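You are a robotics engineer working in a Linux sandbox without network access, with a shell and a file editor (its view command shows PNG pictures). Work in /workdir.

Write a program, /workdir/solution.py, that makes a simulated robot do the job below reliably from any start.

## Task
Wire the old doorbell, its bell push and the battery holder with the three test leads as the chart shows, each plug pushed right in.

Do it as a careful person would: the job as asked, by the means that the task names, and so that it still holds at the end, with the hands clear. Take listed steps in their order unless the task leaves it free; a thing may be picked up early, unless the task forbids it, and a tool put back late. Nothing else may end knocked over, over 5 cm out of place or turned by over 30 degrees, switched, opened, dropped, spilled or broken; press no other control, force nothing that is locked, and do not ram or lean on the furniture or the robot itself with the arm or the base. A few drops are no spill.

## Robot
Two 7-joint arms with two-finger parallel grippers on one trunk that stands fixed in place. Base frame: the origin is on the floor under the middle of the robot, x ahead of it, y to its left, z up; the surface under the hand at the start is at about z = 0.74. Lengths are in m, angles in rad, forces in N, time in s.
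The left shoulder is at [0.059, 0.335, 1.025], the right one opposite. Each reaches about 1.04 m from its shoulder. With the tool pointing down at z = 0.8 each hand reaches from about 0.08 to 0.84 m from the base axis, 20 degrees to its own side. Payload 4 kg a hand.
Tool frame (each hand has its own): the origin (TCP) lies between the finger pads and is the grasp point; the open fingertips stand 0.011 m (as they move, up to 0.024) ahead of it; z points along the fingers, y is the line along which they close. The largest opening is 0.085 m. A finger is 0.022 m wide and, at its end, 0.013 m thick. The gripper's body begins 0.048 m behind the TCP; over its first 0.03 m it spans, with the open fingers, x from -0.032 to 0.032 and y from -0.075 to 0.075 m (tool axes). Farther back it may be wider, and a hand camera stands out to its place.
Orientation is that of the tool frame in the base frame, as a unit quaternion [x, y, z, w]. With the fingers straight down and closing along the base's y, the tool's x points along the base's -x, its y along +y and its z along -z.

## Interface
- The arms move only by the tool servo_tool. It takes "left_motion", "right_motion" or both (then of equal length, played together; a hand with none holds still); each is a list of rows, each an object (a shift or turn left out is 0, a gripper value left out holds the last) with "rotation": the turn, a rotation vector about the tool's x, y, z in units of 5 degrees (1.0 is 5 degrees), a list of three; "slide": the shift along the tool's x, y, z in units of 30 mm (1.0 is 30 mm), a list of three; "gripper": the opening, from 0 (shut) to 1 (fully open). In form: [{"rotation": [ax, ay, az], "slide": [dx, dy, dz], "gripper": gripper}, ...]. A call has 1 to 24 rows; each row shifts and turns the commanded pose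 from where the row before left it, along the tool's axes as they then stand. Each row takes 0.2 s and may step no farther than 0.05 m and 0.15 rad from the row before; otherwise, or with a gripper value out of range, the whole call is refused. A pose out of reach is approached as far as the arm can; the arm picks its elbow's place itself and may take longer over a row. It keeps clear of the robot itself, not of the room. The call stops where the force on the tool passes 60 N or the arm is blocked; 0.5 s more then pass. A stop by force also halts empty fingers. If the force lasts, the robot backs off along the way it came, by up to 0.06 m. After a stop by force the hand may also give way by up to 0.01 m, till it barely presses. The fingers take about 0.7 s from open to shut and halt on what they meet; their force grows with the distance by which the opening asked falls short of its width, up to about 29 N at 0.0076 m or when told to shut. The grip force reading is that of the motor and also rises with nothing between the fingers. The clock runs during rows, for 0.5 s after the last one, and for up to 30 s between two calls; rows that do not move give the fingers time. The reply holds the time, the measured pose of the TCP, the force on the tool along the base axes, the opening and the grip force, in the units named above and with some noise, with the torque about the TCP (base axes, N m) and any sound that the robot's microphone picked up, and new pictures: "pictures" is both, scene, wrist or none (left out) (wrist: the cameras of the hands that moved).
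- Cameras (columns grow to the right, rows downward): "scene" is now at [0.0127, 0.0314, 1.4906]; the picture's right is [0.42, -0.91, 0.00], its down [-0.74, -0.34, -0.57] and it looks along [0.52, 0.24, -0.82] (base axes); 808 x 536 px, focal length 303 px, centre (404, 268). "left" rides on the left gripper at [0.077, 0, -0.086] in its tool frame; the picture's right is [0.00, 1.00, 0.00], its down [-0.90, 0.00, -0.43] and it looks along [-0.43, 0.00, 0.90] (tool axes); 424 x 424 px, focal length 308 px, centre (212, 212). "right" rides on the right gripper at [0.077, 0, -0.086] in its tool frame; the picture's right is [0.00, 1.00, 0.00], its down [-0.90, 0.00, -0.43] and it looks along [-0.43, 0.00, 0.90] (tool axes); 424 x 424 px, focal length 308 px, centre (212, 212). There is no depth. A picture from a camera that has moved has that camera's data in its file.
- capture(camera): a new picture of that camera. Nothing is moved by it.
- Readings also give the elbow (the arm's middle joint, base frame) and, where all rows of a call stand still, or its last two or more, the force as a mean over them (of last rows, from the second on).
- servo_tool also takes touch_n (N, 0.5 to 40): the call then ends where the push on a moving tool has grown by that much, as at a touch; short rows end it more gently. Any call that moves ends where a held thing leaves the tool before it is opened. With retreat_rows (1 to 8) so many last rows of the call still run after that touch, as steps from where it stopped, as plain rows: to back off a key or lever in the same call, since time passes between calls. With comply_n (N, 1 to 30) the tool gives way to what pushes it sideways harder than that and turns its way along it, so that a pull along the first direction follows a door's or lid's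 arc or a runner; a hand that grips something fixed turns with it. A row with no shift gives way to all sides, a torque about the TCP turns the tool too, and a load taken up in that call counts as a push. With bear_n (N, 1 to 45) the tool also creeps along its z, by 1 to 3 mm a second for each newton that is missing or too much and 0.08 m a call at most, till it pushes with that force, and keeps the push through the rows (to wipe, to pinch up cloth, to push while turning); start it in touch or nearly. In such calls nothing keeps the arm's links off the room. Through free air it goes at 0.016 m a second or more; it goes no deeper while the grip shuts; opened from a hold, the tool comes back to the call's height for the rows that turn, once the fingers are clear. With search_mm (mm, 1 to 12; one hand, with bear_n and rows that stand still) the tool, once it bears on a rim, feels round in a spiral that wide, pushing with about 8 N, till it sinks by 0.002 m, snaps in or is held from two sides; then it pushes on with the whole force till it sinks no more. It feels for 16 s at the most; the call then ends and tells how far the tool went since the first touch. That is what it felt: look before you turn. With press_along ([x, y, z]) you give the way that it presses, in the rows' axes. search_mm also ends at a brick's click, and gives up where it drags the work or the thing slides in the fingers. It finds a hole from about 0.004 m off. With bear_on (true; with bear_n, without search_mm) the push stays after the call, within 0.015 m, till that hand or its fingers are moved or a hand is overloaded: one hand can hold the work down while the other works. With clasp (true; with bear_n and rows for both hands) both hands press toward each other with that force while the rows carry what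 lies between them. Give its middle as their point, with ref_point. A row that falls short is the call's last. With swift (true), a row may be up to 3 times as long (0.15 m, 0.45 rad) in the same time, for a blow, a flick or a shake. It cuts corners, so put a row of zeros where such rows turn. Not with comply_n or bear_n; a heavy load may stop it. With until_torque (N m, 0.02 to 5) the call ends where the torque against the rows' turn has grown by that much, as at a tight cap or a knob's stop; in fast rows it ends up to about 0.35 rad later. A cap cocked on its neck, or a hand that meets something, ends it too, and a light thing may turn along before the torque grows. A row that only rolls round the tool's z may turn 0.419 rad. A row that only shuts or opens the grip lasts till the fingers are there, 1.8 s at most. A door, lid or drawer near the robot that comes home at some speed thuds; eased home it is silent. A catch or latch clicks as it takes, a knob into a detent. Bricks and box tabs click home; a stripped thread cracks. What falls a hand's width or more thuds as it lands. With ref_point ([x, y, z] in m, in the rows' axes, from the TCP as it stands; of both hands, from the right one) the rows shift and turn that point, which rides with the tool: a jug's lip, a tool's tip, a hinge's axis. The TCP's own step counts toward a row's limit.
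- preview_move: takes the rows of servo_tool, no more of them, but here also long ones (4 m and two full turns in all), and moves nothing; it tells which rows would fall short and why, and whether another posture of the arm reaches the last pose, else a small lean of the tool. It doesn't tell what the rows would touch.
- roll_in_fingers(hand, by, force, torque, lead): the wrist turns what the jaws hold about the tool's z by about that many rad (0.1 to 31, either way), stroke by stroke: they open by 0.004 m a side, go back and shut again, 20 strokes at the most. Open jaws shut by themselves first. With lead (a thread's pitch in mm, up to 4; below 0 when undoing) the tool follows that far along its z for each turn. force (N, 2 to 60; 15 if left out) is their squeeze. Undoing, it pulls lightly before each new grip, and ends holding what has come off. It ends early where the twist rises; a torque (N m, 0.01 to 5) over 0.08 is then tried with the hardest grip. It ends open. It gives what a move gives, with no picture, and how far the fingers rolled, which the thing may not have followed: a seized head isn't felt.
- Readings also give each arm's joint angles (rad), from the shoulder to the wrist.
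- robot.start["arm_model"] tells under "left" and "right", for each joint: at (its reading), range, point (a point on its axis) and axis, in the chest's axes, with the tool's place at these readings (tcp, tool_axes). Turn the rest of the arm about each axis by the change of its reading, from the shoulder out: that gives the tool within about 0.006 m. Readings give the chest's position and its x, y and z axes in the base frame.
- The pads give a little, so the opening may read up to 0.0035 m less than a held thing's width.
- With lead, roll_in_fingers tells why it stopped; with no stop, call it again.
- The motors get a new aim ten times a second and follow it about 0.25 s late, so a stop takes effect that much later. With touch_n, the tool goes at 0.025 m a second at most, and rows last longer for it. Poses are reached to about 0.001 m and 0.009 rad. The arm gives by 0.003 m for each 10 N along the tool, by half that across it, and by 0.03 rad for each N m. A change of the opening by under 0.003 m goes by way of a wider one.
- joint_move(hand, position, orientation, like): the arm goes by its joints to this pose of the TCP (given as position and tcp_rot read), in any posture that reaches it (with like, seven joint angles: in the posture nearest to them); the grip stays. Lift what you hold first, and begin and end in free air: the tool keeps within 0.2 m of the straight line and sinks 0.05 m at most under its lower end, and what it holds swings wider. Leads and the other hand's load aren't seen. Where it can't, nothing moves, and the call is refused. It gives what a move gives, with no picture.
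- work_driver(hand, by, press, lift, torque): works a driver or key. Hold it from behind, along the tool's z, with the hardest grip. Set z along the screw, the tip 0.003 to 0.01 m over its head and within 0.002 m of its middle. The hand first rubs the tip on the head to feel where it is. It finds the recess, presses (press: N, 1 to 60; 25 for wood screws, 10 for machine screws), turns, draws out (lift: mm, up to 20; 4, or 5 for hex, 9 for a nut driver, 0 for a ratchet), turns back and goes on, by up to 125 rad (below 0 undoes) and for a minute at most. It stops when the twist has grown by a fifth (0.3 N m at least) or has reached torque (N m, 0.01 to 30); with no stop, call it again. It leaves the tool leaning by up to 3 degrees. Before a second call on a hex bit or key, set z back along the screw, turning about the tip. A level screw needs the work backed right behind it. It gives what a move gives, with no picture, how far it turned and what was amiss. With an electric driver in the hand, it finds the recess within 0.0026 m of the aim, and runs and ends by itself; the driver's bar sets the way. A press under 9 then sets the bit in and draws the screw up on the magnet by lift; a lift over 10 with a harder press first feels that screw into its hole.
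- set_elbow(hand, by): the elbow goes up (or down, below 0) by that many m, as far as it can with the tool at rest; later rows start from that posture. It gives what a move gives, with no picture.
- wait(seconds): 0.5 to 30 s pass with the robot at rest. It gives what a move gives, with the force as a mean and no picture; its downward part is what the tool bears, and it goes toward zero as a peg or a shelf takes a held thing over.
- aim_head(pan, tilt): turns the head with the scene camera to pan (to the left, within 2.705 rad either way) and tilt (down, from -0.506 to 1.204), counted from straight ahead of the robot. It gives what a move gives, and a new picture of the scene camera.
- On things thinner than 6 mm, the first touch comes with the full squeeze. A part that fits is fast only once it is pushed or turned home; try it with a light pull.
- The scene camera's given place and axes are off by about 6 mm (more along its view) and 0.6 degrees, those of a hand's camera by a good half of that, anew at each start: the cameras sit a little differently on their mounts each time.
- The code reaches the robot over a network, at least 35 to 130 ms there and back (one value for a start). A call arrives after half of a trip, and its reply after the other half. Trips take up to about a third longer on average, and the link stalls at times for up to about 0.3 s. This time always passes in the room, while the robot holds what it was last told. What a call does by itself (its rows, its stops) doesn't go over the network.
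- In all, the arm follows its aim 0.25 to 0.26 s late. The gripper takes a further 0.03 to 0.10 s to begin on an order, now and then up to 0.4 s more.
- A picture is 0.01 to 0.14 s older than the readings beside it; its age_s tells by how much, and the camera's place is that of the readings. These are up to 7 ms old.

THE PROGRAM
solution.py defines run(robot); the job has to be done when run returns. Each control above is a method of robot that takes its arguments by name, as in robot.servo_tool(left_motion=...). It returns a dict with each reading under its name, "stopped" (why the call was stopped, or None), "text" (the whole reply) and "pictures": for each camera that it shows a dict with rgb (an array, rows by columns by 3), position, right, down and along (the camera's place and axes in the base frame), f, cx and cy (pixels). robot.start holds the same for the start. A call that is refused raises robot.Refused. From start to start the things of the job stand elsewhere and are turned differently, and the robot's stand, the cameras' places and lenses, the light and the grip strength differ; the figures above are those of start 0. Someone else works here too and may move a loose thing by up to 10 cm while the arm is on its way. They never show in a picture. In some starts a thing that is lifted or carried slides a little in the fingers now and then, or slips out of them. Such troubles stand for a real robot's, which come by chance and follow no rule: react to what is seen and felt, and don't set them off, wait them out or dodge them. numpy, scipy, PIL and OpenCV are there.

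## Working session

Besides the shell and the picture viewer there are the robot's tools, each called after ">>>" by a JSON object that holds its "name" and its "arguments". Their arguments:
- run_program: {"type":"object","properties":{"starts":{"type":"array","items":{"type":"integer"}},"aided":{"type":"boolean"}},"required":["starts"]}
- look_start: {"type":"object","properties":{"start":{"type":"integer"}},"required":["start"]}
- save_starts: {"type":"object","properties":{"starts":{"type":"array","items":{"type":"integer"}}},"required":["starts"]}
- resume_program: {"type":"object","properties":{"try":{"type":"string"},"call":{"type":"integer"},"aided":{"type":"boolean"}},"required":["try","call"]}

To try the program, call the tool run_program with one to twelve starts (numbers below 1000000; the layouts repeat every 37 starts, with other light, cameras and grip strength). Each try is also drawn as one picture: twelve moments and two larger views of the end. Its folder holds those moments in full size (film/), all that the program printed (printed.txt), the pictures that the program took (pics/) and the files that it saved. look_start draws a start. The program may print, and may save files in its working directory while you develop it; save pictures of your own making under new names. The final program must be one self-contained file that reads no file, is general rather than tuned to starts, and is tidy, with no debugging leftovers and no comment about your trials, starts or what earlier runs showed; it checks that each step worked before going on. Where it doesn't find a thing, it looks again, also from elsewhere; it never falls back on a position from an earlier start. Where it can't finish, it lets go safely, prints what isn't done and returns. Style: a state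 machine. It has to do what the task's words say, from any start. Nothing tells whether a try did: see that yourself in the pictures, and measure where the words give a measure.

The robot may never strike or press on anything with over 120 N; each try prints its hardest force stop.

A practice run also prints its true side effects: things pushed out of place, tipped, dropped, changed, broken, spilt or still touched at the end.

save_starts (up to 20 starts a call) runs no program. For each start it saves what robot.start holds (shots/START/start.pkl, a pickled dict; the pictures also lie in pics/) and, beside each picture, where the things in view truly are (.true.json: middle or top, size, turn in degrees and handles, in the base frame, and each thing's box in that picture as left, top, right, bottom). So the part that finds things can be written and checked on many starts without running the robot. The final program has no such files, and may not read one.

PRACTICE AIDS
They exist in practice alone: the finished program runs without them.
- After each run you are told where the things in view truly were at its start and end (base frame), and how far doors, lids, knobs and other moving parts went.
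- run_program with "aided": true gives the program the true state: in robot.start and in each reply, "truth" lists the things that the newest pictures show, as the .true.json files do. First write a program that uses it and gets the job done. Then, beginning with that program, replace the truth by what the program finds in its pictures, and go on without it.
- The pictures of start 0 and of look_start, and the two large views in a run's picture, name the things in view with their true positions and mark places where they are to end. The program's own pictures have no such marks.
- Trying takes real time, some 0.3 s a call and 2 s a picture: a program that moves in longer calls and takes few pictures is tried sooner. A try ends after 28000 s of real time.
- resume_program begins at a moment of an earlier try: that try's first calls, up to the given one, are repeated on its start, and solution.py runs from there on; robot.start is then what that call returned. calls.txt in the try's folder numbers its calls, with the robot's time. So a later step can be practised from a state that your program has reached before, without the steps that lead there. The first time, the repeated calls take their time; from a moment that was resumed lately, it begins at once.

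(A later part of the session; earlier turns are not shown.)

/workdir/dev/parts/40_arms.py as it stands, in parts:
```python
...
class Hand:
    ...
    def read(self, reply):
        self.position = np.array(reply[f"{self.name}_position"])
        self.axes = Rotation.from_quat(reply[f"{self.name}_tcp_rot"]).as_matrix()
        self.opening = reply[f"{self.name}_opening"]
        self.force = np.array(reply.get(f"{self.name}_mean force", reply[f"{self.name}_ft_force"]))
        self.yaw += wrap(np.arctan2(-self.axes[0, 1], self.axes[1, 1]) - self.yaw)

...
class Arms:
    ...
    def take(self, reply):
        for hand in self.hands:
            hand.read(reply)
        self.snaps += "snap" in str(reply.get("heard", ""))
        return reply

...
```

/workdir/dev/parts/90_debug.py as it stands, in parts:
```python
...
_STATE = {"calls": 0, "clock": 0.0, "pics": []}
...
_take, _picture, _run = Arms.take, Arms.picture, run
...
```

```bash
cd /workdir && wc -l dev/parts/*.py && cat dev/build.sh && cat dev/parts/00_head.py dev/parts/10_view.py dev/parts/20_sockets.py
```

```text
  124 dev/parts/00_head.py
   73 dev/parts/10_view.py
  148 dev/parts/20_sockets.py
  148 dev/parts/30_plugs.py
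  177 dev/parts/40_arms.py
  383 dev/parts/50_job.py
   72 dev/parts/90_debug.py
 1125 total
cd /workdir; cat dev/parts/*.py > solution.py; cp solution.py dev/core.py; OFFLINE=1 python3 -c "import sys; sys.path.insert(0,'dev'); import core"; date
"""Wire the doorbell test circuit: three leads, six banana plugs, six sockets.

The hand cameras find the sockets and are calibrated on them. Then one plug at
a time is found, gripped from above, measured in the fingers and pushed in until
it snaps home. `Job` at the end of the file is the state machine.
"""
from collections import Counter
from dataclasses import dataclass, replace
from enum import Enum, auto
from itertools import combinations, product

import cv2
import numpy as np
from scipy import ndimage
from scipy.optimize import least_squares, minimize
from scipy.spatial.transform import Rotation

# Sizes of the things, in m.
TABLE_Z = 0.74
SOCKET_HEIGHT = 0.035
SOCKET_SPACING = 0.054
RING_RADII = (0.0025, 0.0045, 0.0075)    # hole, inner and outer edge of the brass
DEVICE_SIZE = (0.075, 0.100, 0.063)      # depth, width, height
BODY_LENGTH, BODY_WIDTH, BODY_ROUNDING = 0.030, 0.014, 0.0013
PIN_LENGTH, BOOT_LENGTH, BOOT_RADII = 0.0185, 0.010, (0.0044, 0.003)
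CABLE_RADIUS = 0.0022
FULL_OPENING = 0.085

COLOURS = ("red", "blue", "yellow")
TERMINALS = ("bell push A", "bell push B", "battery +", "battery -", "bell C", "bell D")
# The chart: the colour of the lead at each of the terminals above.
CHART = ("yellow", "red", "red", "blue", "blue", "yellow")

UP = np.array([0.0, 0.0, 1.0])


# ---------------------------------------------------------------- geometry

def heading(yaw):
    return np.array([np.cos(yaw), np.sin(yaw), 0.0])


def wrap(angle):
    return (angle + np.pi) % (2 * np.pi) - np.pi


def frame(yaw, pitch=0.0, roll=0.0):
    """Axes with x at this yaw, raised by pitch, and rolled about x."""
    return Rotation.from_euler("ZYX", [yaw, -pitch, roll]).as_matrix()


def grid(*axes):
    """All points with these coordinates, as rows."""
    return np.array(list(product(*axes)), float)


def outline_distance(pixels, corners):
    """Signed distance of pixels from the convex hull of corners; below 0 inside."""
    start = corners[cv2.convexHull(corners.astype(np.float32), returnPoints=False).ravel()]
    edge = np.roll(start, -1, axis=0) - start
    dx, dy = pixels[:, :1] - start[:, 0], pixels[:, 1:] - start[:, 1]
    along = np.clip((dx * edge[:, 0] + dy * edge[:, 1]) / ((edge ** 2).sum(1) + 1e-12), 0, 1)
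    distance = np.sqrt(((dx - along * edge[:, 0]) ** 2 + (dy - along * edge[:, 1]) ** 2).min(1))
    inside = (edge[:, 0] * dy - edge[:, 1] * dx >= 0).all(1)
    return np.where(inside, -distance, distance)


@dataclass
class Box:
    """A box from corner `low` to corner `high`, in the given origin and axes."""
    origin: np.ndarray
    axes: np.ndarray
    low: tuple
    high: tuple

    def points(self, step=1.0):
        ticks = [np.linspace(a, b, 2 + int(abs(b - a) / step)) for a, b in zip(self.low, self.high)]
        return self.origin + np.stack(np.meshgrid(*ticks), -1).reshape(-1, 3) @ self.axes.T

    def distance(self, points):
        """Signed distance of the points from the box; below 0 inside."""
        local = (points - self.origin) @ self.axes
        out = np.maximum(np.minimum(self.low, self.high) - local,
                         local - np.maximum(self.low, self.high))
        return np.linalg.norm(np.maximum(out, 0), axis=-1) + np.minimum(out.max(-1), 0)


@dataclass
class Pose:
    """A pose of the tool. At yaw 0 its camera looks ahead; tilt swings the tips forward."""
    position: np.ndarray
    yaw: float = 0.0
    tilt: float = 0.0

    @property
    def axes(self):
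        return frame(self.yaw, self.tilt) * [-1, 1, -1]

    def shifted(self, by):
        return replace(self, position=self.position + by)


def tip_reach(opening):
    """How far the fingertips stand ahead of the TCP at this opening."""
    return np.sqrt(0.0575 ** 2 - (opening / 2 - 0.0055) ** 2) - 0.0335


def finger_boxes(position, axes, opening):
    tip, half = tip_reach(opening), opening / 2
    return [Box(position, axes, (-0.011, side * half, tip - 0.0375),
                (0.011, side * (half + 0.0135), tip)) for side in (1, -1)]


def hand_boxes(pose, opening):
    """Fingers, knuckles, links, palm and camera."""
    tip, half = tip_reach(opening), opening / 2
    parts = [((-0.014, -half - 0.022, tip - 0.048), (0.014, half + 0.022, tip - 0.038)),
             ((-0.018, -half - 0.036, tip - 0.070), (0.018, half + 0.036, tip - 0.046)),
             ((-0.020, -0.068, -0.085), (0.020, 0.068, -0.050)),
             ((-0.037, -0.043, -0.140), (0.037, 0.043, -0.060)),
             ((0.060, -0.020, -0.115), (0.100, 0.020, -0.075))]
    return (finger_boxes(pose.position, pose.axes, opening)
            + [Box(pose.position, pose.axes, low, high) for low, high in parts])


# ---------------------------------------------------------------- pictures

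class View:
    """A picture with its camera; `mount` corrects the camera's place and turn."""

    def __init__(self, picture, mount=np.zeros(6)):
        self.picture = picture
        self.rgb = picture["rgb"]
        self.focal = picture["f"]
        self.centre = np.array([picture["cx"], picture["cy"]]) - 0.5
        left, _, right = np.linalg.svd(
            np.array([picture["right"], picture["down"], picture["along"]]).T)
        given = left @ right
        self.position = picture["position"] + given @ mount[:3]
        self.axes = given @ Rotation.from_rotvec(mount[3:]).as_matrix()

    def depth(self, points):
        return (points - self.position) @ self.axes[:, 2]

    def project(self, points):
        local = (points - self.position) @ self.axes
        return local[..., :2] / np.maximum(local[..., 2:], 1e-3) * self.focal + self.centre

    def on_level(self, pixels, z):
        """Where the rays through the pixels come down to the height z."""
        flat = (np.asarray(pixels) - self.centre) / self.focal
        rays = np.concatenate([flat, np.ones_like(flat[..., :1])], -1) @ self.axes.T
        return self.position + rays * (z - self.position[2]) / np.minimum(rays[..., 2:], -1e-3)

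    def sample(self, image, points, outside=0.0):
        """The image's values at the points (an array of rows, or a grid of them)."""
        pixels = np.moveaxis(self.project(points)[..., ::-1], -1, 0)
        if image.ndim == 2:
            return ndimage.map_coordinates(image, pixels, order=1, cval=outside)
        return np.stack([ndimage.map_coordinates(image[..., k], pixels, order=1, cval=outside)
                         for k in range(image.shape[2])], -1)

    def covered(self, shapes, margin=0):
        """Mask of the pixels covered by convex shapes, each given by its corners."""
        mask = np.zeros(self.rgb.shape[:2], np.uint8)
        for corners in shapes:
            if self.depth(corners).min() > 0.01:
                hull = cv2.convexHull(np.round(self.project(corners)).astype(np.int32))
                cv2.fillConvexPoly(mask, hull, 1)
        return cv2.dilate(mask, np.ones((2 * margin + 1,) * 2, np.uint8)) > 0


def ramp(value, low, high):
    return np.clip((value - low) / (high - low), 0, 1)


class ColourView(View):
    """A view split into the leads' colours, judged against the table's colour."""

    def __init__(self, picture, mount, table_colour, fingers):
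        super().__init__(picture, mount)
        self.relative = (self.rgb.astype(np.float32) + 4) / (table_colour + 4).astype(np.float32)
        smooth = cv2.GaussianBlur(self.relative, (0, 0), 0.6)
        reddish = np.log(smooth[..., 0] / smooth[..., 1])
        bluish = np.log(smooth[..., 2] / smooth[..., 1])
        lit = ramp(smooth.max(2), 0.22, 0.34)
        self.masks = {
            "red": ramp(reddish + 0.8 * np.minimum(bluish, 0.1), 0.25, 0.6) * lit,
            "blue": ramp(0.7 * bluish - 0.45 * reddish, 0.27, 0.48) * lit,
            "yellow": ramp(-bluish - 1.2 * np.maximum(reddish - 0.15, 0), 0.3, 0.68) * lit}
        self.hidden = self.covered([box.points() for box in fingers], 2) | (lit < 0.5)

    def trusted(self, colour):
        """Weight of each pixel as evidence for or against this colour."""
        others = sum(mask for name, mask in self.masks.items() if name != colour) > 0.4
        return 1.0 - (ndimage.binary_dilation(others, iterations=1) | self.hidden)


# ---------------------------------------------------------------- sockets

RING_STEP = 0.00075


def ring_cues(view):
    """Two images in which a socket stands out: brassiness and brightness."""
    rgb = view.rgb.astype(np.float32)
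    rgb *= 128 / np.median(rgb[:rgb.shape[0] // 2].reshape(-1, 3), axis=0)
    return rgb @ np.float32([-0.3, 1.3, -1]), rgb.mean(2)


def ring_scores(view, xs, ys):
    """How much each place (x, y) at socket height looks like a ring facing the robot."""
    ticks = np.arange(-14, 15) * RING_STEP
    radius = np.hypot(*np.meshgrid(ticks, ticks))
    hole, inner, outer = RING_RADII
    brass = cv2.GaussianBlur(np.float32((radius > inner) & (radius < outer)), (0, 0), 1.2)
    dark = cv2.GaussianBlur(np.float32(radius > hole), (0, 0), 1.5)[9:-9, 9:-9]
    span = np.concatenate([ys[0] + ticks[:14], ys, ys[-1] + ticks[15:]])
    y, z = np.meshgrid(span, TABLE_Z + SOCKET_HEIGHT + ticks)
    brassy, bright = ring_cues(view)
    scores = []
    for x in xs:
        face = np.stack([np.full_like(y, x), y, z], -1)
        ring = cv2.matchTemplate(view.sample(brassy, face), brass, cv2.TM_CCOEFF_NORMED)[0]
        middle = view.sample(bright, face[9:-9, 9:-9])
        centre = cv2.matchTemplate(middle, dark, cv2.TM_CCOEFF_NORMED)[0]
        scores.append(np.maximum(ring, 0) * (0.6 + 0.4 * np.clip(centre, 0, 1)))
    return np.array(scores)


def socket_pairs(view):
    """Middles of the socket pairs in a view, each with a score."""
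    xs, ys = np.arange(0.45, 0.92, 0.0015), np.arange(-0.6, 0.6, RING_STEP)
    single = ndimage.maximum_filter(ring_scores(view, xs, ys), (5, 5))
    half = round(SOCKET_SPACING / 2 / RING_STEP)
    pair = np.minimum(np.roll(single, half, 1), np.roll(single, -half, 1))
    pair = ndimage.gaussian_filter(pair, 1.0)
    peaks = np.argwhere((pair == ndimage.maximum_filter(pair, (21, 41))) & (pair > 0.48))
    return [(np.array([xs[i], ys[j], TABLE_Z + SOCKET_HEIGHT]), pair[i, j]) for i, j in peaks]


def device_row(pairs):
    """The middles of the best three evenly spaced pairs in a row, from the left; or None."""
    best, best_score = None, 0.0
    for triple in combinations(sorted(pairs, key=lambda pair: -pair[0][1]), 3):
        left, middle, right = (pair[0] for pair in triple)
        width = left - right
        score = sum(pair[1] for pair in triple)
        if (0.24 < width[1] < 0.56 and abs(width[0]) < 0.3 * width[1]
                and np.linalg.norm((left + right) / 2 - middle) < 0.035 and score > best_score):
            best, best_score = np.array([left, middle, right]), score
    return best


def ring_pixel(view, guess, leeway):
    """The pixel of the centre of the socket ring near `guess`, or None."""
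    xs = guess[0] + np.arange(-leeway, leeway, 0.001)
    ys = guess[1] + np.arange(-leeway, leeway, RING_STEP)
    scores = ring_scores(view, xs, ys)
    i, j = np.unravel_index(scores.argmax(), scores.shape)
    if scores[i, j] < 0.5:
        return None
    rough = np.array([xs[i], ys[j], TABLE_Z + SOCKET_HEIGHT])
    ticks = np.arange(-27, 28) / 3000
    disc = grid([0.0], ticks, ticks)
    disc = disc[np.linalg.norm(disc, axis=1) < ticks[-1]]
    band = (np.linalg.norm(disc, axis=1) * 3000 + 0.5).astype(int)
    image = cv2.GaussianBlur(view.rgb.astype(np.float32), (0, 0), 0.6)

    def centre(shift_mm):
        return rough + np.r_[0, shift_mm] / 1000

    def asymmetry(shift_mm):
        values = view.sample(image, centre(shift_mm) + disc)
        means = np.stack([np.bincount(band, v) for v in values.T], 1) / np.bincount(band)[:, None]
        return np.abs(values - means[band]).mean()

    shift = minimize(asymmetry, [0, 0], method="Nelder-Mead", options={
        "initial_simplex": [[0, 0], [0.6, 0], [0, 0.6]], "xatol": 0.01, "fatol": 1.0}).x
    return view.project(centre(shift)) if np.linalg.norm(shift) < 2.5 else None


def adjust(sightings, sockets):
    """Fit the six sockets and both camera mounts to (hand, picture, socket, pixel) sightings.

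    Gives the sockets, the mounts by hand and each sighting's error in pixels.
    """
    def unpack(values):
        return values[12:].reshape(6, 3), {"left": values[:6], "right": values[6:12]}

    def errors(values):
        places, mounts = unpack(values)
        return np.array([View(picture, mounts[hand]).project(places[k]) - pixel
                         for hand, picture, k, pixel in sightings])

    def residuals(values):
        places, _ = unpack(values)
        return np.concatenate([
            errors(values).ravel() / 0.15,
            values[:12] / np.tile([0.008] * 3 + [0.015] * 3, 2),
            (places[:, 2] - places[:, 2].mean()) / 0.0003,
            (places[:, 2] - TABLE_Z - SOCKET_HEIGHT) / 0.002,
            (np.linalg.norm(places[::2] - places[1::2], axis=1) - SOCKET_SPACING) / 0.0003,
            (places - sockets).ravel() / 0.05])

    values = np.concatenate([np.zeros(12), sockets.ravel()])
    for loss in ("soft_l1", "cauchy"):
        values = least_squares(residuals, values, loss=loss, f_scale=2.0, x_scale=0.001).x
    return *unpack(values), np.linalg.norm(errors(values), axis=1)


class Board:
    """The three devices, known by their six sockets (from the left)."""

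    def __init__(self, sockets):
        self.sockets = sockets
        self.table_z = sockets[:, 2].mean() - SOCKET_HEIGHT
        self.origin = np.r_[sockets[:, :2].mean(0), self.table_z]
        self.yaw = self.facing(sockets[0], sockets[-1])
        self.axes = frame(self.yaw)
        depth, width, height = DEVICE_SIZE
        self.boxes = []
        for left, right in zip(sockets[::2], sockets[1::2]):
            foot = np.r_[(left + right)[:2] / 2, self.table_z]
            axes = frame(self.facing(left, right))
            self.boxes += [
                Box(foot, axes, (0, -width / 2, 0), (depth, width / 2, height)),
                Box(foot, axes, (0.012, -0.036, 0), (depth, 0.036, 0.098)),        # button, gong
                Box(foot, axes, (0.024, -0.072, 0), (0.050, 0.072, 0.006))]        # screw tabs
        self.behind = Box(self.origin, self.axes, (depth, -0.5, 0), (0.4, 0.5, 0.3))  # the chart

    @staticmethod
    def facing(left, right):
        return np.arctan2(right[0] - left[0], left[1] - right[1])

    def socket_yaw(self, k):
        return self.facing(self.sockets[k - k % 2], self.sockets[k - k % 2 + 1])

    def local(self, points):
        """Points as (beyond the devices' fronts, left of the middle, above the table)."""
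        return (points - self.origin) @ self.axes

    def place(self, ahead, left, height):
        return self.origin + self.axes @ [ahead, left, height]
```

```bash
cd /workdir && cat dev/parts/30_plugs.py dev/parts/40_arms.py
```

```text
# ---------------------------------------------------------------- plugs

BODY_CORE = grid(*[(-size / 2 + BODY_ROUNDING, size / 2 - BODY_ROUNDING)
                   for size in (BODY_LENGTH, BODY_WIDTH, BODY_WIDTH)])
BOOT = np.array([(-BODY_LENGTH / 2 - back, radius * np.cos(angle), radius * np.sin(angle))
                 for back, radius in zip((0, BOOT_LENGTH), BOOT_RADII)
                 for angle in np.arange(12) * np.pi / 6])
TIP_AHEAD = BODY_LENGTH / 2 + PIN_LENGTH
BOOT_BEHIND = BODY_LENGTH / 2 + BOOT_LENGTH


@dataclass
class Plug:
    """A plug: the middle of its body, and its axes with x along the pin."""
    colour: str
    centre: np.ndarray
    axes: np.ndarray
    match: float = 0.0

    @property
    def yaw(self):
        return np.arctan2(self.axes[1, 0], self.axes[0, 0])

    @property
    def pitch(self):
        return np.arcsin(np.clip(self.axes[2, 0], -1, 1))

    def along(self, distance):
        return self.centre + self.axes[:, 0] * distance

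    def box(self, behind=BOOT_BEHIND, ahead=BODY_LENGTH / 2):
        half = BODY_WIDTH / 2
        return Box(self.centre, self.axes, (-behind, -half, -half), (ahead, half, half))

    def distance_in(self, view, pixels):
        """Signed distance of the pixels from the plug's outline in the view."""
        scale = view.focal / max(view.depth(self.centre), 0.02)
        body, boot = (outline_distance(pixels, view.project(self.centre + shape @ self.axes.T))
                      for shape in (BODY_CORE, BOOT))
        return np.minimum(body - BODY_ROUNDING * scale, boot)


class Patch:
    """The pixels round a plug in one view, to compare outlines with."""

    def __init__(self, view, plug, radius=0.034):
        self.view = view
        self.scale = view.focal / max(view.depth(plug.centre), 0.02)
        height, width = view.rgb.shape[:2]
        stride = 1 + int(self.scale / 1800)
        ticks = np.arange(-int(radius * self.scale), int(radius * self.scale) + 1, stride)
        offsets = np.stack(np.meshgrid(ticks, ticks), -1).reshape(-1, 2)
        offsets = offsets[np.linalg.norm(offsets, axis=1) <= ticks[-1]]
        pixels = np.round(view.project(plug.along(-0.004))).astype(int) + offsets
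        u, v = np.clip(pixels, 0, [width - 1, height - 1]).T
        self.pixels = pixels.astype(float)
        self.seen = view.masks[plug.colour][v, u]
        self.weight = view.trusted(plug.colour)[v, u] * (u == pixels[:, 0]) * (v == pixels[:, 1])

    def misfit(self, plug):
        """Per pixel: drawn less seen colour. Stray colour far outside weighs little."""
        distance = plug.distance_in(self.view, self.pixels)
        drawn = 0.5 - 0.5 * np.tanh(distance / 1.2)
        return (drawn - self.seen) * self.weight

    def agreement(self, plug):
        """(match of the outline from 0 to 1, share of the plug that is in sight)."""
        distance = plug.distance_in(self.view, self.pixels)
        inside, rim = distance < 0, (distance > 0) & (distance < 0.004 * self.scale)
        visible = (self.weight * inside).sum()
        filled = (self.seen * self.weight * inside).sum()
        spilt = (self.seen * self.weight * rim).sum()
        return filled / (visible + spilt + 1), visible / (inside.sum() + 1)


def fit_plug(views, guess, build, spread):
    """Fit a plug's outline to the views. build(values) makes the plug from its free
    values; these start at 0 and are expected within `spread`."""
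    patches = [Patch(view, guess) for view in views]
    spread = np.array(spread)

    def residuals(scaled):
        plug = build(scaled * spread)
        return np.concatenate([patch.misfit(plug) for patch in patches] + [scaled])

    def jacobian(scaled):
        base = residuals(scaled)
        return np.stack([(residuals(scaled + step) - base) / 0.004
                         for step in 0.004 * np.eye(len(scaled))], 1)

    scaled = least_squares(residuals, np.zeros(len(spread)), jacobian, ftol=1e-4, max_nfev=25).x
    plug = build(scaled * spread)
    match, visible = np.array([patch.agreement(plug) for patch in patches]).T
    plug.match = float(match @ visible / (visible.sum() + 1e-6) * ramp(visible.max(), 0.2, 0.5))
    return plug


def fit_flat(views, guess):
    """Fit place and yaw of a plug, keeping its height."""
    def build(v):
        return Plug(guess.colour, guess.centre + [v[0], v[1], 0], frame(guess.yaw + v[2]))
    return fit_plug(views, guess, build, (0.01, 0.01, 0.5))


def fit_free(views, guess):
    """Fit the whole pose of a plug; that takes two views."""
    def build(v):
        return Plug(guess.colour, guess.centre + v[:3],
                    frame(guess.yaw + v[3], guess.pitch + v[4], v[5]))
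    return fit_plug(views, guess, build, (0.01, 0.01, 0.003, 0.5, 0.06, 0.1))


def loose_plugs(view, colour, board, skip, near=None):
    """Plugs of a colour on the table, best first, but for the pixels of the mask `skip`."""
    level = board.table_z + BODY_WIDTH / 2
    mask = (view.masks[colour] > 0.5) & ~skip
    bridged = mask | (ndimage.binary_closing(mask, iterations=4) & (view.trusted(colour) < 0.5))
    thickness = ndimage.distance_transform_edt(bridged)
    pixels = np.argwhere(thickness > 2)[:, ::-1]
    places = view.on_level(pixels, level)
    radii = thickness[pixels[:, 1], pixels[:, 0]] * view.depth(places) / view.focal
    local = board.local(places)
    keep = (radii > 0.0042) & (local[:, 0] < 0.085) & (np.abs(local[:, 1]) < 0.6)
    if near is not None:
        keep &= np.linalg.norm(places - near, axis=1) < 0.05
    places, radii, found = places[keep], radii[keep], []
    while len(places) and len(found) < 5:
        group = np.linalg.norm(places - places[radii.argmax()], axis=1) < 0.02
        core = group & (radii > 0.75 * radii.max())
        middle = places[core].mean(0)
        places, radii = places[~group], radii[~group]
        turned = [Plug(colour, middle, frame(yaw)) for yaw in np.radians(np.arange(0, 180, 15))]
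        patch = Patch(view, turned[0])
        plug = min(turned, key=lambda trial: np.sum(patch.misfit(trial) ** 2))
        ends = (fit_flat([view], replace(plug, axes=frame(plug.yaw + turn))) for turn in (0, np.pi))
        found.append(max(ends, key=lambda trial: trial.match))
    return distinct([plug for plug in found if plug.match > 0.55])


def distinct(plugs):
    """The plugs, best first, without those that are a better one seen again."""
    kept = []
    for plug in sorted(plugs, key=lambda plug: -plug.match):
        if all(np.linalg.norm(plug.centre - other.centre) > 0.0135 for other in kept):
            kept.append(plug)
    return kept


# ---------------------------------------------------------------- arms

CAMERA_IN_TOOL = np.array([0.077, 0.0, -0.086])
CAMERA_LEAN = np.radians(25.4)
ROW_TURN = 0.13
MAX_ROWS = 24


def row(start, end):
    """The servo row from one (position, axes) to another."""
    turn = Rotation.from_matrix(start[1].T @ end[1]).as_rotvec()
    return {"rotation": (turn / np.radians(5)).tolist(),
            "slide": ((end[0] - start[0]) @ start[1] / 0.03).tolist()}


def between(start, end, step, turn):
    """Poses from just after `start` to `end`, at most `step` and `turn` apart."""
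    swing = np.hypot(end.yaw - start.yaw, end.tilt - start.tilt)
    count = int(max(np.linalg.norm(end.position - start.position) / step, swing / turn)) + 1
    return [Pose(start.position + share * (end.position - start.position),
                 start.yaw + share * (end.yaw - start.yaw),
                 start.tilt + share * (end.tilt - start.tilt))
            for share in np.arange(1, count + 1) / count]


def looking_at(target, yaw, tilt, distance):
    """The pose whose camera sees the target from that far, well above the fingertips."""
    pose = Pose(target, yaw, tilt)
    sight = frame(yaw, tilt + CAMERA_LEAN - np.radians(5)) @ -UP
    return pose.shifted(-sight * distance - pose.axes @ CAMERA_IN_TOOL)


class Hand:
    """What is known of one arm: its readings, its aim and its camera."""

    def __init__(self, name, start):
        self.name = name
        self.side = 1 if name == "left" else -1
        self.mount = np.zeros(6)
        self.table_colour = None
        self.yaw = 0.0
        self.read(start)
        self.aim_here()
        model = start["arm_model"][name]
        joints = np.array(model["point"])
        self.shoulder = joints[1] + start["chest position"]
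        self.length = np.linalg.norm(joints[3] - joints[1]) + np.linalg.norm(joints[5] - joints[3])
        self.wrist_to_tcp = np.linalg.norm(model["tcp"] - joints[5])
        self.rest = Pose(np.array([0.42, self.side * 0.34, 1.02]), self.side * 0.3)

    def read(self, reply):
        self.position = np.array(reply[f"{self.name}_position"])
        self.axes = Rotation.from_quat(reply[f"{self.name}_tcp_rot"]).as_matrix()
        self.opening = reply[f"{self.name}_opening"]
        self.force = np.array(reply.get(f"{self.name}_mean force", reply[f"{self.name}_ft_force"]))
        self.yaw += wrap(np.arctan2(-self.axes[0, 1], self.axes[1, 1]) - self.yaw)

    @property
    def pose(self):
        tilt = np.arctan2(self.axes[:, 2] @ heading(self.yaw), -self.axes[2, 2])
        return Pose(self.position, self.yaw, tilt)

    def aim_here(self):
        """Count further rows from where the tool is, not from where it was sent."""
        self.aim, self.aim_axes = self.pose, self.axes

    def steps(self, waypoints, step, turn):
        ends = [self.aim] + list(waypoints)
        return [pose for a, b in zip(ends, ends[1:]) for pose in between(a, b, step, turn)]

    def rows(self, poses):
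        frames = [(self.aim.position, self.aim_axes)] + [(p.position, p.axes) for p in poses]
        return [row(a, b) for a, b in zip(frames, frames[1:])]

    def stretch(self, pose):
        """The share of the arm's length that this pose takes."""
        wrist = pose.position - pose.axes[:, 2] * self.wrist_to_tcp
        return np.linalg.norm(wrist - self.shoulder) / self.length


class Arms:
    """Moves and pictures, in terms of poses in the base frame."""

    def __init__(self, robot):
        self.robot = robot
        self.left, self.right = Hand("left", robot.start), Hand("right", robot.start)
        self.hands = (self.left, self.right)
        self.snaps = 0

    def other(self, hand):
        return self.right if hand is self.left else self.left

    def take(self, reply):
        for hand in self.hands:
            hand.read(reply)
        self.snaps += "snap" in str(reply.get("heard", ""))
        return reply

    def servo(self, rows, **options):
        """Play rows, given by hand; the shorter list is filled up with rows of rest."""
        count = max(map(len, rows.values()))
        motions = {f"{hand.name}_motion": own + [{}] * (count - len(own))
                   for hand, own in rows.items()}
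        return self.take(self.robot.servo_tool(**motions, **options))

    def travel(self, paths, step=0.04, opening=None, settle=0, **options):
        """Lead hands through their waypoints together; False if they were stopped."""
        poses = {hand: hand.steps(path, step, ROW_TURN) for hand, path in paths.items()}
        batch = MAX_ROWS - settle
        while poses:
            rows = {hand: hand.rows(own[:batch]) for hand, own in poses.items()}
            for hand, own in poses.items():
                hand.aim = own[:batch][-1]
                hand.aim_axes = hand.aim.axes
                if opening and hand in opening:
                    rows[hand][0]["gripper"] = opening[hand] / FULL_OPENING
                if len(own) <= batch:
                    rows[hand] += [{}] * settle
            stopped = self.servo(rows, **options)["stopped"]
            for hand in poses:
                turn = Rotation.from_matrix(hand.axes.T @ hand.aim_axes).magnitude()
                if stopped or np.linalg.norm(hand.position - hand.aim.position) > 0.01 or turn > 0.04:
                    hand.aim_here()
            if stopped:
                return False
            poses = {hand: own[batch:] for hand, own in poses.items() if own[batch:]}
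        return True

    def move(self, hand, *waypoints, opening=None, **options):
        opening = None if opening is None else {hand: opening}
        return self.travel({hand: waypoints}, opening=opening, **options)

    def home_in(self, hand, target, miss, tolerance):
        """Take out what a move to `target` left of its error; miss() gives that error."""
        for _ in range(5):
            error = miss()
            if np.linalg.norm(error) < tolerance:
                break
            hand.aim = target.shifted(-0.75 * error)
            hand.aim_axes = hand.aim.axes
            self.move(hand, target, settle=1)

    def slide(self, hand, by, count, settle=0, **options):
        """Shift the tool by a vector in `count` rows, without turning it."""
        rows = [{"slide": (by @ hand.aim_axes / count / 0.03).tolist()}] * count
        stopped = self.servo({hand: rows + [{}] * settle}, **options)["stopped"]
        hand.aim = hand.aim.shifted(by)
        if stopped:
            hand.aim_here()
        return not stopped

    def grip(self, hand, opening):
        self.servo({hand: [{"gripper": opening / FULL_OPENING}, {}]})

    def in_reach(self, hand, waypoints):
        """Whether the arm can follow the waypoints, with the other one at rest."""
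        other = self.other(hand)
        rows = {hand: hand.rows(hand.steps(waypoints, 1.0, 1.0)),
                other: other.rows(other.steps([other.rest], 1.0, 1.0))}
        count = len(rows[hand])
        if count > MAX_ROWS:
            return False
        try:
            reply = self.robot.preview_move(**{
                f"{h.name}_motion": (own + [{}] * count)[:count] for h, own in rows.items()})
        except self.robot.Refused:
            return False
        return f"{hand.name} hand would fall short" not in reply["text"]

    def picture(self, hand):
        return self.take(self.robot.capture(camera=hand.name))["pictures"][hand.name]

    def view(self, hand):
        return ColourView(self.picture(hand), hand.mount, hand.table_colour,
                          finger_boxes(hand.position, hand.axes, hand.opening))
```

```bash
cd /workdir && cat dev/parts/50_job.py dev/parts/90_debug.py dev/sheet.py
```

```text
# ---------------------------------------------------------------- planning

GRIP_OPENING = 0.022
CARRY_HEIGHT = 0.062
STAND_OFF = 0.018
MAX_STRETCH = 0.965


def grip_pose(plug, yaw, tilt, shift=-0.001):
    """The pose in which the pads cover the plug's sides, `shift` ahead of its middle."""
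    pose = Pose(plug.along(shift), yaw, tilt)
    lowest = 0.0015 - BODY_WIDTH / 2 + 0.011 * abs(np.sin(tilt))
    return pose.shifted(UP * lowest - pose.axes[:, 2] * tip_reach(BODY_WIDTH))


@dataclass
class Hold:
    """A plug as it sits in a hand: its middle and axes in the tool frame."""
    colour: str
    centre: np.ndarray
    axes: np.ndarray

    @classmethod
    def of(cls, plug, position, axes):
        """The pads centre the plug and square it; the rest of its pose stays."""
        centre = (plug.centre - position) @ axes * [1, 0, 1]
        pin = plug.axes[:, 0] @ axes * [1, 0, 1]
        pin /= np.linalg.norm(pin)
        return cls(plug.colour, centre, np.column_stack([pin, [0, 1, 0], np.cross(pin, [0, 1, 0])]))

    def plug(self, position, axes):
        return Plug(self.colour, position + axes @ self.centre, axes @ self.axes)

    @property
    def flipped(self):
        return self.axes[0, 0] > 0

    @property
    def level_tilt(self):
        """The tool's tilt at which the plug lies level."""
        return np.arctan(-self.axes[2, 0] / self.axes[0, 0])

    def pose_for(self, centre, yaw):
        """The tool's pose that has the plug level, with its middle at `centre`."""
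        pose = Pose(centre, yaw, self.level_tilt)
        return pose.shifted(-pose.axes @ self.centre)


@dataclass
class Errand:
    """One plug to be taken by one hand to its socket."""
    plug: Plug
    socket: int
    hand: Hand
    yaw: float
    tilt: float
    shift: float = -0.001

    @property
    def grip(self):
        return grip_pose(self.plug, self.yaw + wrap(2 * (self.plug.yaw - self.yaw)) / 2,
                         self.tilt, self.shift)

    @property
    def looks(self):
        """Two poses over the plug, from which it is measured."""
        grip = self.grip
        return grip.shifted(UP * 0.14 + heading(grip.yaw) * 0.02), grip.shifted(UP * 0.05)


# ---------------------------------------------------------------- the job

class State(Enum):
    FIND_DEVICES = auto()
    CALIBRATE = auto()
    SURVEY = auto()
    CHOOSE = auto()
    LOOK = auto()
    GRIP = auto()
    CARRY = auto()
    ALIGN = auto()
    PUSH = auto()
    RELEASE = auto()
    SET_DOWN = auto()
    FINISH = auto()
    END = auto()


class Job:
    """The state machine: each state's method does one step, checks it and names the next."""

    def __init__(self, robot):
        self.arms = Arms(robot)
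        self.board = None
        self.seated = set()
        self.loose = []
        self.views = []
        self.errand = None
        self.hold = None
        self.tries = Counter()

    def run(self):
        state = State.FIND_DEVICES
        while state is not State.END:
            state = getattr(self, state.name.lower())()

    # -- finding the devices

    def find_devices(self):
        pairs = []
        for x, y in ((0.51, 0.0), (0.47, 0.07), (0.47, -0.07), (0.56, 0.0)):
            self.arms.travel({hand: [Pose(np.array([x, y + hand.side * 0.16, 0.95]), 0.0, 0.45)]
                              for hand in self.arms.hands}, settle=1)
            for hand in self.arms.hands:
                picture = self.arms.picture(hand)
                pairs += socket_pairs(View(picture))
            middles = device_row(pairs)
            if middles is not None:
                across = (middles[0] - middles[2]) / np.linalg.norm(middles[0] - middles[2])
                self.board = Board(np.array([middle + side * across * SOCKET_SPACING / 2
                                             for middle in middles for side in (1, -1)]))
                return State.CALIBRATE
        print("The sockets of the three devices were not found.")
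        return State.FINISH

    def calibrate(self):
        """Each camera sees four sockets from several sides; mounts and sockets are fitted."""
        board, sightings = self.board, []
        for hand in self.arms.hands:
            own = (0, 1, 2, 3) if hand.side > 0 else (5, 4, 3, 2)
            other = self.arms.other(hand)
            for seen, yaw, tilt, distance in ((own[:2], 45, 25, 0.18), (own[:2], 5, 40, 0.16),
                                              (own, 0, 10, 0.26), (own[2:], -22, 25, 0.18)):
                pose = looking_at(board.sockets[list(seen)].mean(0),
                                  board.yaw + hand.side * np.radians(yaw), np.radians(tilt), distance)
                self.arms.travel({hand: [pose], other: [other.rest]}, settle=3)
                picture = self.arms.picture(hand)
                for k in seen:
                    pixel = ring_pixel(View(picture), board.sockets[k], 0.022)
                    if pixel is not None:
                        sightings.append((hand.name, picture, k, pixel))
                if len(seen) == 4:
                    hand.table_colour = np.median(picture["rgb"][:150].reshape(-1, 3), axis=0)
            self.arms.move(hand, hand.aim.shifted(UP * 0.04), hand.rest)
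        sockets, mounts, errors = adjust(sightings, board.sockets)
        log("calibration", sockets, mounts, errors.round(2))
        self.board = Board(sockets)
        for hand in self.arms.hands:
            hand.mount = mounts[hand.name]
        return State.SURVEY

    # -- finding the plugs

    def home_plug(self, k):
        """The plug as it sits when right in socket k."""
        yaw = self.board.socket_yaw(k)
        return Plug(CHART[k], self.board.sockets[k] - heading(yaw) * (BODY_LENGTH / 2 + 0.0007),
                    frame(yaw))

    def plugs_in(self, view, colour, near=None):
        shapes = [box.points() for box in self.board.boxes[::3] + self.board.boxes[1::3]]
        shapes += [self.home_plug(k).box().points() for k in self.seated]
        return loose_plugs(view, colour, self.board, view.covered(shapes, 1), near)

    def survey(self):
        wanted = Counter(CHART[k] for k in range(6) if k not in self.seated)
        if not wanted:
            return State.FINISH
        self.views, found = [], {colour: [] for colour in wanted}
        for ahead, middle, apart in ((-0.14, 0, 0.19), (-0.22, 0, 0.3), (-0.1, 0.1, 0.18),
                                     (-0.1, -0.1, 0.18)):
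            self.arms.travel({hand: [Pose(self.board.place(ahead, middle + hand.side * apart, 0.28),
                                          self.board.yaw + hand.side * 0.1)]
                              for hand in self.arms.hands}, settle=1,
                             opening=dict.fromkeys(self.arms.hands, FULL_OPENING))
            for hand in self.arms.hands:
                self.views.append(self.arms.view(hand))
                for colour in wanted:
                    found[colour] = distinct(found[colour] + self.plugs_in(self.views[-1], colour))
            if all(len(found[colour]) >= count for colour, count in wanted.items()):
                break
        self.loose = [plug for colour, count in wanted.items() for plug in found[colour][:count]]
        log("survey", found)
        return State.CHOOSE

    # -- choosing what to do next

    def carry_path(self, hold, start, k):
        """Waypoints from the grip pose to just before socket k."""
        board, yaw = self.board, self.board.socket_yaw(k)
        ahead, left, _ = board.local(hold.plug(start.position, start.axes).centre)
        front = self.at_socket(hold, k, -STAND_OFF)
        return [start.shifted(UP * 0.015),
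                hold.pose_for(board.place(min(ahead, -0.075), left, CARRY_HEIGHT), start.yaw),
                front.shifted(UP * (CARRY_HEIGHT - SOCKET_HEIGHT) - heading(yaw) * 0.022), front]

    def at_socket(self, hold, k, depth):
        """The tool's pose with the pin's tip that deep in socket k."""
        yaw = self.board.socket_yaw(k)
        return hold.pose_for(self.board.sockets[k] + heading(yaw) * (depth - TIP_AHEAD), yaw)

    def pairings(self):
        """(cost, plug, socket) for each loose plug; the left plug goes to the left socket."""
        for colour in COLOURS:
            plugs = sorted((plug for plug in self.loose if plug.colour == colour),
                           key=lambda plug: -self.board.local(plug.centre)[1])
            free = [k for k in range(6) if CHART[k] == colour and k not in self.seated]
            if len(plugs) == 1:
                free.sort(key=lambda k: np.linalg.norm(self.board.sockets[k] - plugs[0].centre))
            for plug, k in zip(plugs, free):
                cost = (colour == "yellow") + 2.0 * (len(free) == 2) + 1.5 * self.tries[k]
                if len(plugs) == 2:
                    mate = plugs[1] if plug is plugs[0] else plugs[0]
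                    cost -= np.linalg.norm(self.board.sockets[k] - mate.centre) * (colour != "yellow")
                yield cost, plug, k

    def direct_errand(self, plug, k):
        """The easiest way for one hand to take the plug to socket k, or None."""
        options = []
        for hand, tilt in product(self.arms.hands, np.radians([10, 15, 20, 25, 30])):
            errand = Errand(plug, k, hand, plug.yaw, tilt)
            grip = errand.grip
            hold = Hold.of(plug, grip.position, grip.axes)
            path = [*errand.looks, grip, *self.carry_path(hold, grip, k),
                    self.at_socket(hold, k, PIN_LENGTH + 0.01)]
            stretch = max(hand.stretch(pose) for pose in path)
            if stretch < MAX_STRETCH:
                cost = (10 * max(stretch - 0.88, 0) + 2 * abs(tilt - np.radians(15))
                        + 0.5 * max(-hand.side * plug.yaw, 0))
                options.append((cost, errand, path))
        for _, errand, path in sorted(options, key=lambda option: option[0]):
            if self.arms.in_reach(errand.hand, path):
                return errand
        return None

    def choose(self):
        for _, plug, k in sorted(self.pairings(), key=lambda pairing: pairing[0]):
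            if self.tries[k] >= 3:
                continue
            self.errand = self.direct_errand(plug, k)
            log("choose", plug, k, self.errand and (self.errand.hand.name, np.degrees(self.errand.tilt)))
            if self.errand:
                self.tries[k] += 1
                return State.LOOK
        return State.FINISH

    # -- picking a plug up

    def look(self):
        errand, hand = self.errand, self.errand.hand
        other, views = self.arms.other(hand), []
        for stage in range(2):
            self.arms.travel({hand: [errand.looks[stage]], other: [other.rest]}, settle=2,
                             opening={hand: 0.05})
            views.append(self.arms.view(hand))
            seen = self.plugs_in(views[-1], errand.plug.colour, errand.plug.centre)
            seen = [plug for plug in seen if np.linalg.norm(plug.centre - errand.plug.centre) < 0.02
                    and abs(wrap(plug.yaw - errand.plug.yaw)) < 0.35]
            log("look", seen)
            if not seen:
                return self.withdraw()
            errand.plug = seen[0]
        flat, free = fit_flat(views, errand.plug), fit_free(views, errand.plug)
        log("flat", flat, "free", free)
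        errand.plug = free if free.centre[2] > flat.centre[2] + 0.0015 else flat
        return State.GRIP

    def withdraw(self):
        """Lift the empty hand clear, and look the table over anew."""
        hand = self.errand.hand
        self.hold = None
        hand.aim_here()
        height = max(self.board.table_z + 0.16 - hand.position[2], 0)
        self.arms.move(hand, hand.aim.shifted(UP * height))
        return State.SURVEY

    def grip(self):
        errand, hand, grip = self.errand, self.errand.hand, self.errand.grip
        above = grip.shifted(UP * 0.018)
        self.arms.move(hand, above, step=0.012, opening=GRIP_OPENING, settle=1)
        self.arms.home_in(hand, above, lambda: (above.position - hand.position), 0.001)
        self.arms.move(hand, grip, step=0.0025, touch_n=3.0)
        log("down", (hand.position - grip.position) * 1000, hand.force)
        self.arms.grip(hand, 0.0)
        log("gripped", hand.opening, hand.force)
        if abs(hand.opening - BODY_WIDTH) > 0.0012:
            self.arms.grip(hand, GRIP_OPENING)
            return self.withdraw()
        self.hold = Hold.of(errand.plug, hand.position, hand.axes)
        self.measure_hold()
        return State.CARRY

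    def holding(self):
        return abs(self.errand.hand.opening - BODY_WIDTH) < 0.0015

    def measure_hold(self):
        hand, hold = self.errand.hand, self.hold
        view = self.arms.view(hand)

        def build(v):
            moved = Hold(hold.colour, hold.centre + [v[0], v[1], v[2]], frame(0, v[3]) @ hold.axes)
            return moved.plug(hand.position, hand.axes)
        plug = fit_plug([view], build(np.zeros(4)), build, (0.003, 0.0005, 0.003, 0.08))
        seen = Hold.of(plug, hand.position, hand.axes)
        log("hold", hold.centre * 1000, np.degrees(hold.level_tilt), "seen", seen.centre * 1000,
            np.degrees(seen.level_tilt), plug.match)

    def carry(self):
        hand = self.errand.hand
        arrived = self.arms.move(hand, *self.carry_path(self.hold, hand.aim, self.errand.socket),
                                 step=0.02, touch_n=8.0)
        log("carried", arrived, hand.force, hand.opening)
        if not self.holding():
            self.arms.grip(hand, GRIP_OPENING)
            return self.withdraw()
        return State.ALIGN if arrived else State.SET_DOWN

    # -- plugging it in

    def tip_depth(self):
        """Where the held pin's tip is from its socket: (into it, to the left, up)."""
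        hand, k = self.errand.hand, self.errand.socket
        tip = self.hold.plug(hand.position, hand.axes).along(TIP_AHEAD)
        return (tip - self.board.sockets[k]) @ frame(self.board.socket_yaw(k))

    def align(self):
        hand, k = self.errand.hand, self.errand.socket
        self.measure_hold()
        near = self.at_socket(self.hold, k, -0.004)
        axes = frame(self.board.socket_yaw(k))
        self.arms.move(hand, near, step=0.005, settle=1)
        self.arms.home_in(hand, near, lambda: -axes @ (self.tip_depth() * [0, 1, 1]), 0.0007)
        log("aligned", self.tip_depth() * 1000, hand.force)
        return State.PUSH

    def push(self):
        hand, k = self.errand.hand, self.errand.socket
        inward = heading(self.board.socket_yaw(k))
        snaps = self.arms.snaps
        self.arms.slide(hand, inward * (0.007 - self.tip_depth()[0]), 8, settle=2)
        log("entered", self.tip_depth() * 1000, hand.force)
        if self.tip_depth()[0] < 0.0035:
            self.arms.picture(hand)
            self.arms.slide(hand, -inward * 0.025, 5)
            return State.SET_DOWN
        self.arms.slide(hand, inward * 0.0195, 14, settle=2)
        log("pushed", self.tip_depth() * 1000, hand.force, self.arms.snaps - snaps)
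        if self.arms.snaps > snaps:
            self.seated.add(k)
        return State.RELEASE

    def release(self):
        hand, k = self.errand.hand, self.errand.socket
        inward = heading(self.board.socket_yaw(k))
        self.arms.slide(hand, -inward * max((hand.aim.position - hand.position) @ inward - 0.001, 0), 2, settle=1)
        log("eased", self.tip_depth() * 1000, hand.force)
        self.arms.grip(hand, GRIP_OPENING + 0.004)
        self.arms.move(hand, hand.aim.shifted(UP * 0.025 - inward * 0.005), hand.aim.shifted(UP * 0.08), step=0.015, settle=1)
        home = self.home_plug(k)
        plug = fit_plug([self.arms.view(hand)], home, lambda v: replace(home, centre=home.centre + home.axes @ [v[0], v[1], 0]), (0.01, 0.001))
        log("seat", (plug.centre - home.centre) * 1000, plug.match)
        return self.withdraw()

    def set_down(self):
        hand = self.errand.hand
        held = self.hold.plug(hand.position, hand.axes)
        ahead, left, _ = self.board.local(held.centre)
        spot = self.board.place(min(ahead, -0.08), left, BODY_WIDTH / 2 + 0.0005)
        pose = self.hold.pose_for(spot, hand.yaw)
        self.arms.move(hand, pose.shifted(UP * 0.03), pose, step=0.005, touch_n=3.0)
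        self.arms.grip(hand, GRIP_OPENING)
        return self.withdraw()

    def finish(self):
        self.arms.travel({hand: [hand.rest] for hand in self.arms.hands})
        missing = [TERMINALS[k] for k in range(6) if k not in self.seated]
        print("Not plugged in: " + ", ".join(missing) if missing else "All six plugs are in.")
        return State.END


def run(robot):
    Job(robot).run()


# ---- development only
import os as _os, time as _time
_LOG = open("log.txt", "a") if _os.environ.get("OFFLINE") is None else None
_STATE = {"calls": 0, "clock": 0.0, "pics": []}
np.set_printoptions(suppress=True, precision=4, linewidth=250)


def _fmt(x):
    if isinstance(x, Plug):
        return "<%s %.4f %.4f %.4f y%.0f p%.0f m%.2f>" % (x.colour[0], *x.centre, np.degrees(x.yaw), np.degrees(x.pitch), x.match)
    if isinstance(x, dict):
        return " ".join(f"{k}:{_fmt(v)}" for k, v in x.items())
    if isinstance(x, (list, tuple)):
        return "[" + " ".join(map(_fmt, x)) + "]"
    if isinstance(x, np.ndarray):
        return str(x.round(4 if np.abs(x).max(initial=0) < 0.95 else 1).tolist()).replace(",", "")
    if isinstance(x, float):
        return "%.4g" % x
    return str(x)


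def log(*args):
    line = "[%d %.0fs p%d] " % (_STATE["calls"], _STATE["clock"], len(_STATE["pics"])) + " ".join(map(_fmt, args))
    if _LOG:
        _LOG.write(line + "\n"); _LOG.flush()
    else:
        print(line)


_take, _picture, _run = Arms.take, Arms.picture, run


def _take2(self, reply):
    _STATE["calls"] += 1
    _STATE["clock"] = reply.get("clock", 0)
    if reply.get("stopped") or "heard" in reply["text"]:
        log("  !", reply.get("stopped"), reply.get("heard"), [l for l in reply["text"].split("\n") if not l.startswith(("left_", "right_", "chest", "head", "clock", "left joints", "right joints"))])
    _STATE["last"] = {k: v for k, v in reply.items() if k not in ("pictures", "text")}
    return _take(self, reply)


def _picture2(self, hand):
    picture = _picture(self, hand)
    job = _STATE["job"]
    _STATE["pics"].append(dict(hand=hand.name, pic={k: v for k, v in picture.items() if k != "rgb"}, png=cv2.imencode(".png", picture["rgb"])[1], mount=hand.mount, table=hand.table_colour,
                               position=hand.position, axes=hand.axes, opening=hand.opening, state=_STATE.get("state"), call=_STATE["calls"],
                               hold=job.hold and (job.hold.colour, job.hold.centre, job.hold.axes), seated=set(job.seated),
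                               sockets=job.board and job.board.sockets, socket=job.errand and job.errand.socket))
    return picture


Arms.take, Arms.picture = _take2, _picture2
for _s in State:
    def _wrap(f, name):
        def g(self):
            _STATE["job"], _STATE["state"] = self, name
            return f(self)
        return g
    if hasattr(Job, _s.name.lower()):
        setattr(Job, _s.name.lower(), _wrap(getattr(Job, _s.name.lower()), _s.name))


def run(robot):
    import pickle
    t = _time.time()
    try:
        _run(robot)
    finally:
        log("real seconds", _time.time() - t)
        pickle.dump(_STATE["pics"], open("log.pkl", "wb"))
import sys,pickle,numpy as np,cv2,glob
def sheet(ims,out,cols=4,s=1.0,labels=None):
    H=max(i.shape[0] for i in ims);W=max(i.shape[1] for i in ims)
    o=[]
    for k,i in enumerate(ims):
        c=np.zeros((H,W,3),np.uint8);c[:i.shape[0],:i.shape[1]]=i
        c=cv2.resize(c,None,fx=s,fy=s,interpolation=cv2.INTER_CUBIC)
        cv2.putText(c,str(k if labels is None else labels[k]),(5,20),0,0.6,(255,0,255),2); o.append(c)
    while len(o)%cols:o.append(o[0]*0)
    cv2.imwrite(out,np.vstack([np.hstack(o[i:i+cols]) for i in range(0,len(o),cols)])[:,:,::-1])
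```

```bash
cd /workdir && python3 - <<'E'
p='dev/parts/40_arms.py';s=open(p).read()
s=s.replace('return self.take(self.robot.capture(camera=hand.name))["pictures"][hand.name]','return self.robot.capture(camera=hand.name)["pictures"][hand.name]')
s=s.replace('self.snaps += "snap" in str(reply.get("heard", ""))','self.snaps += "snap" in reply["text"].partition("heard:")[2].partition("\\n")[0]')
open(p,'w').write(s)
p='dev/parts/90_debug.py';s=open(p).read()
s=s.replace('    picture = _picture(self, hand)\n','    picture = _picture(self, hand)\n    _STATE["calls"] += 1\n')
open(p,'w').write(s)
E
sh dev/build.sh
```

```text
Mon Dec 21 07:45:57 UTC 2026
```

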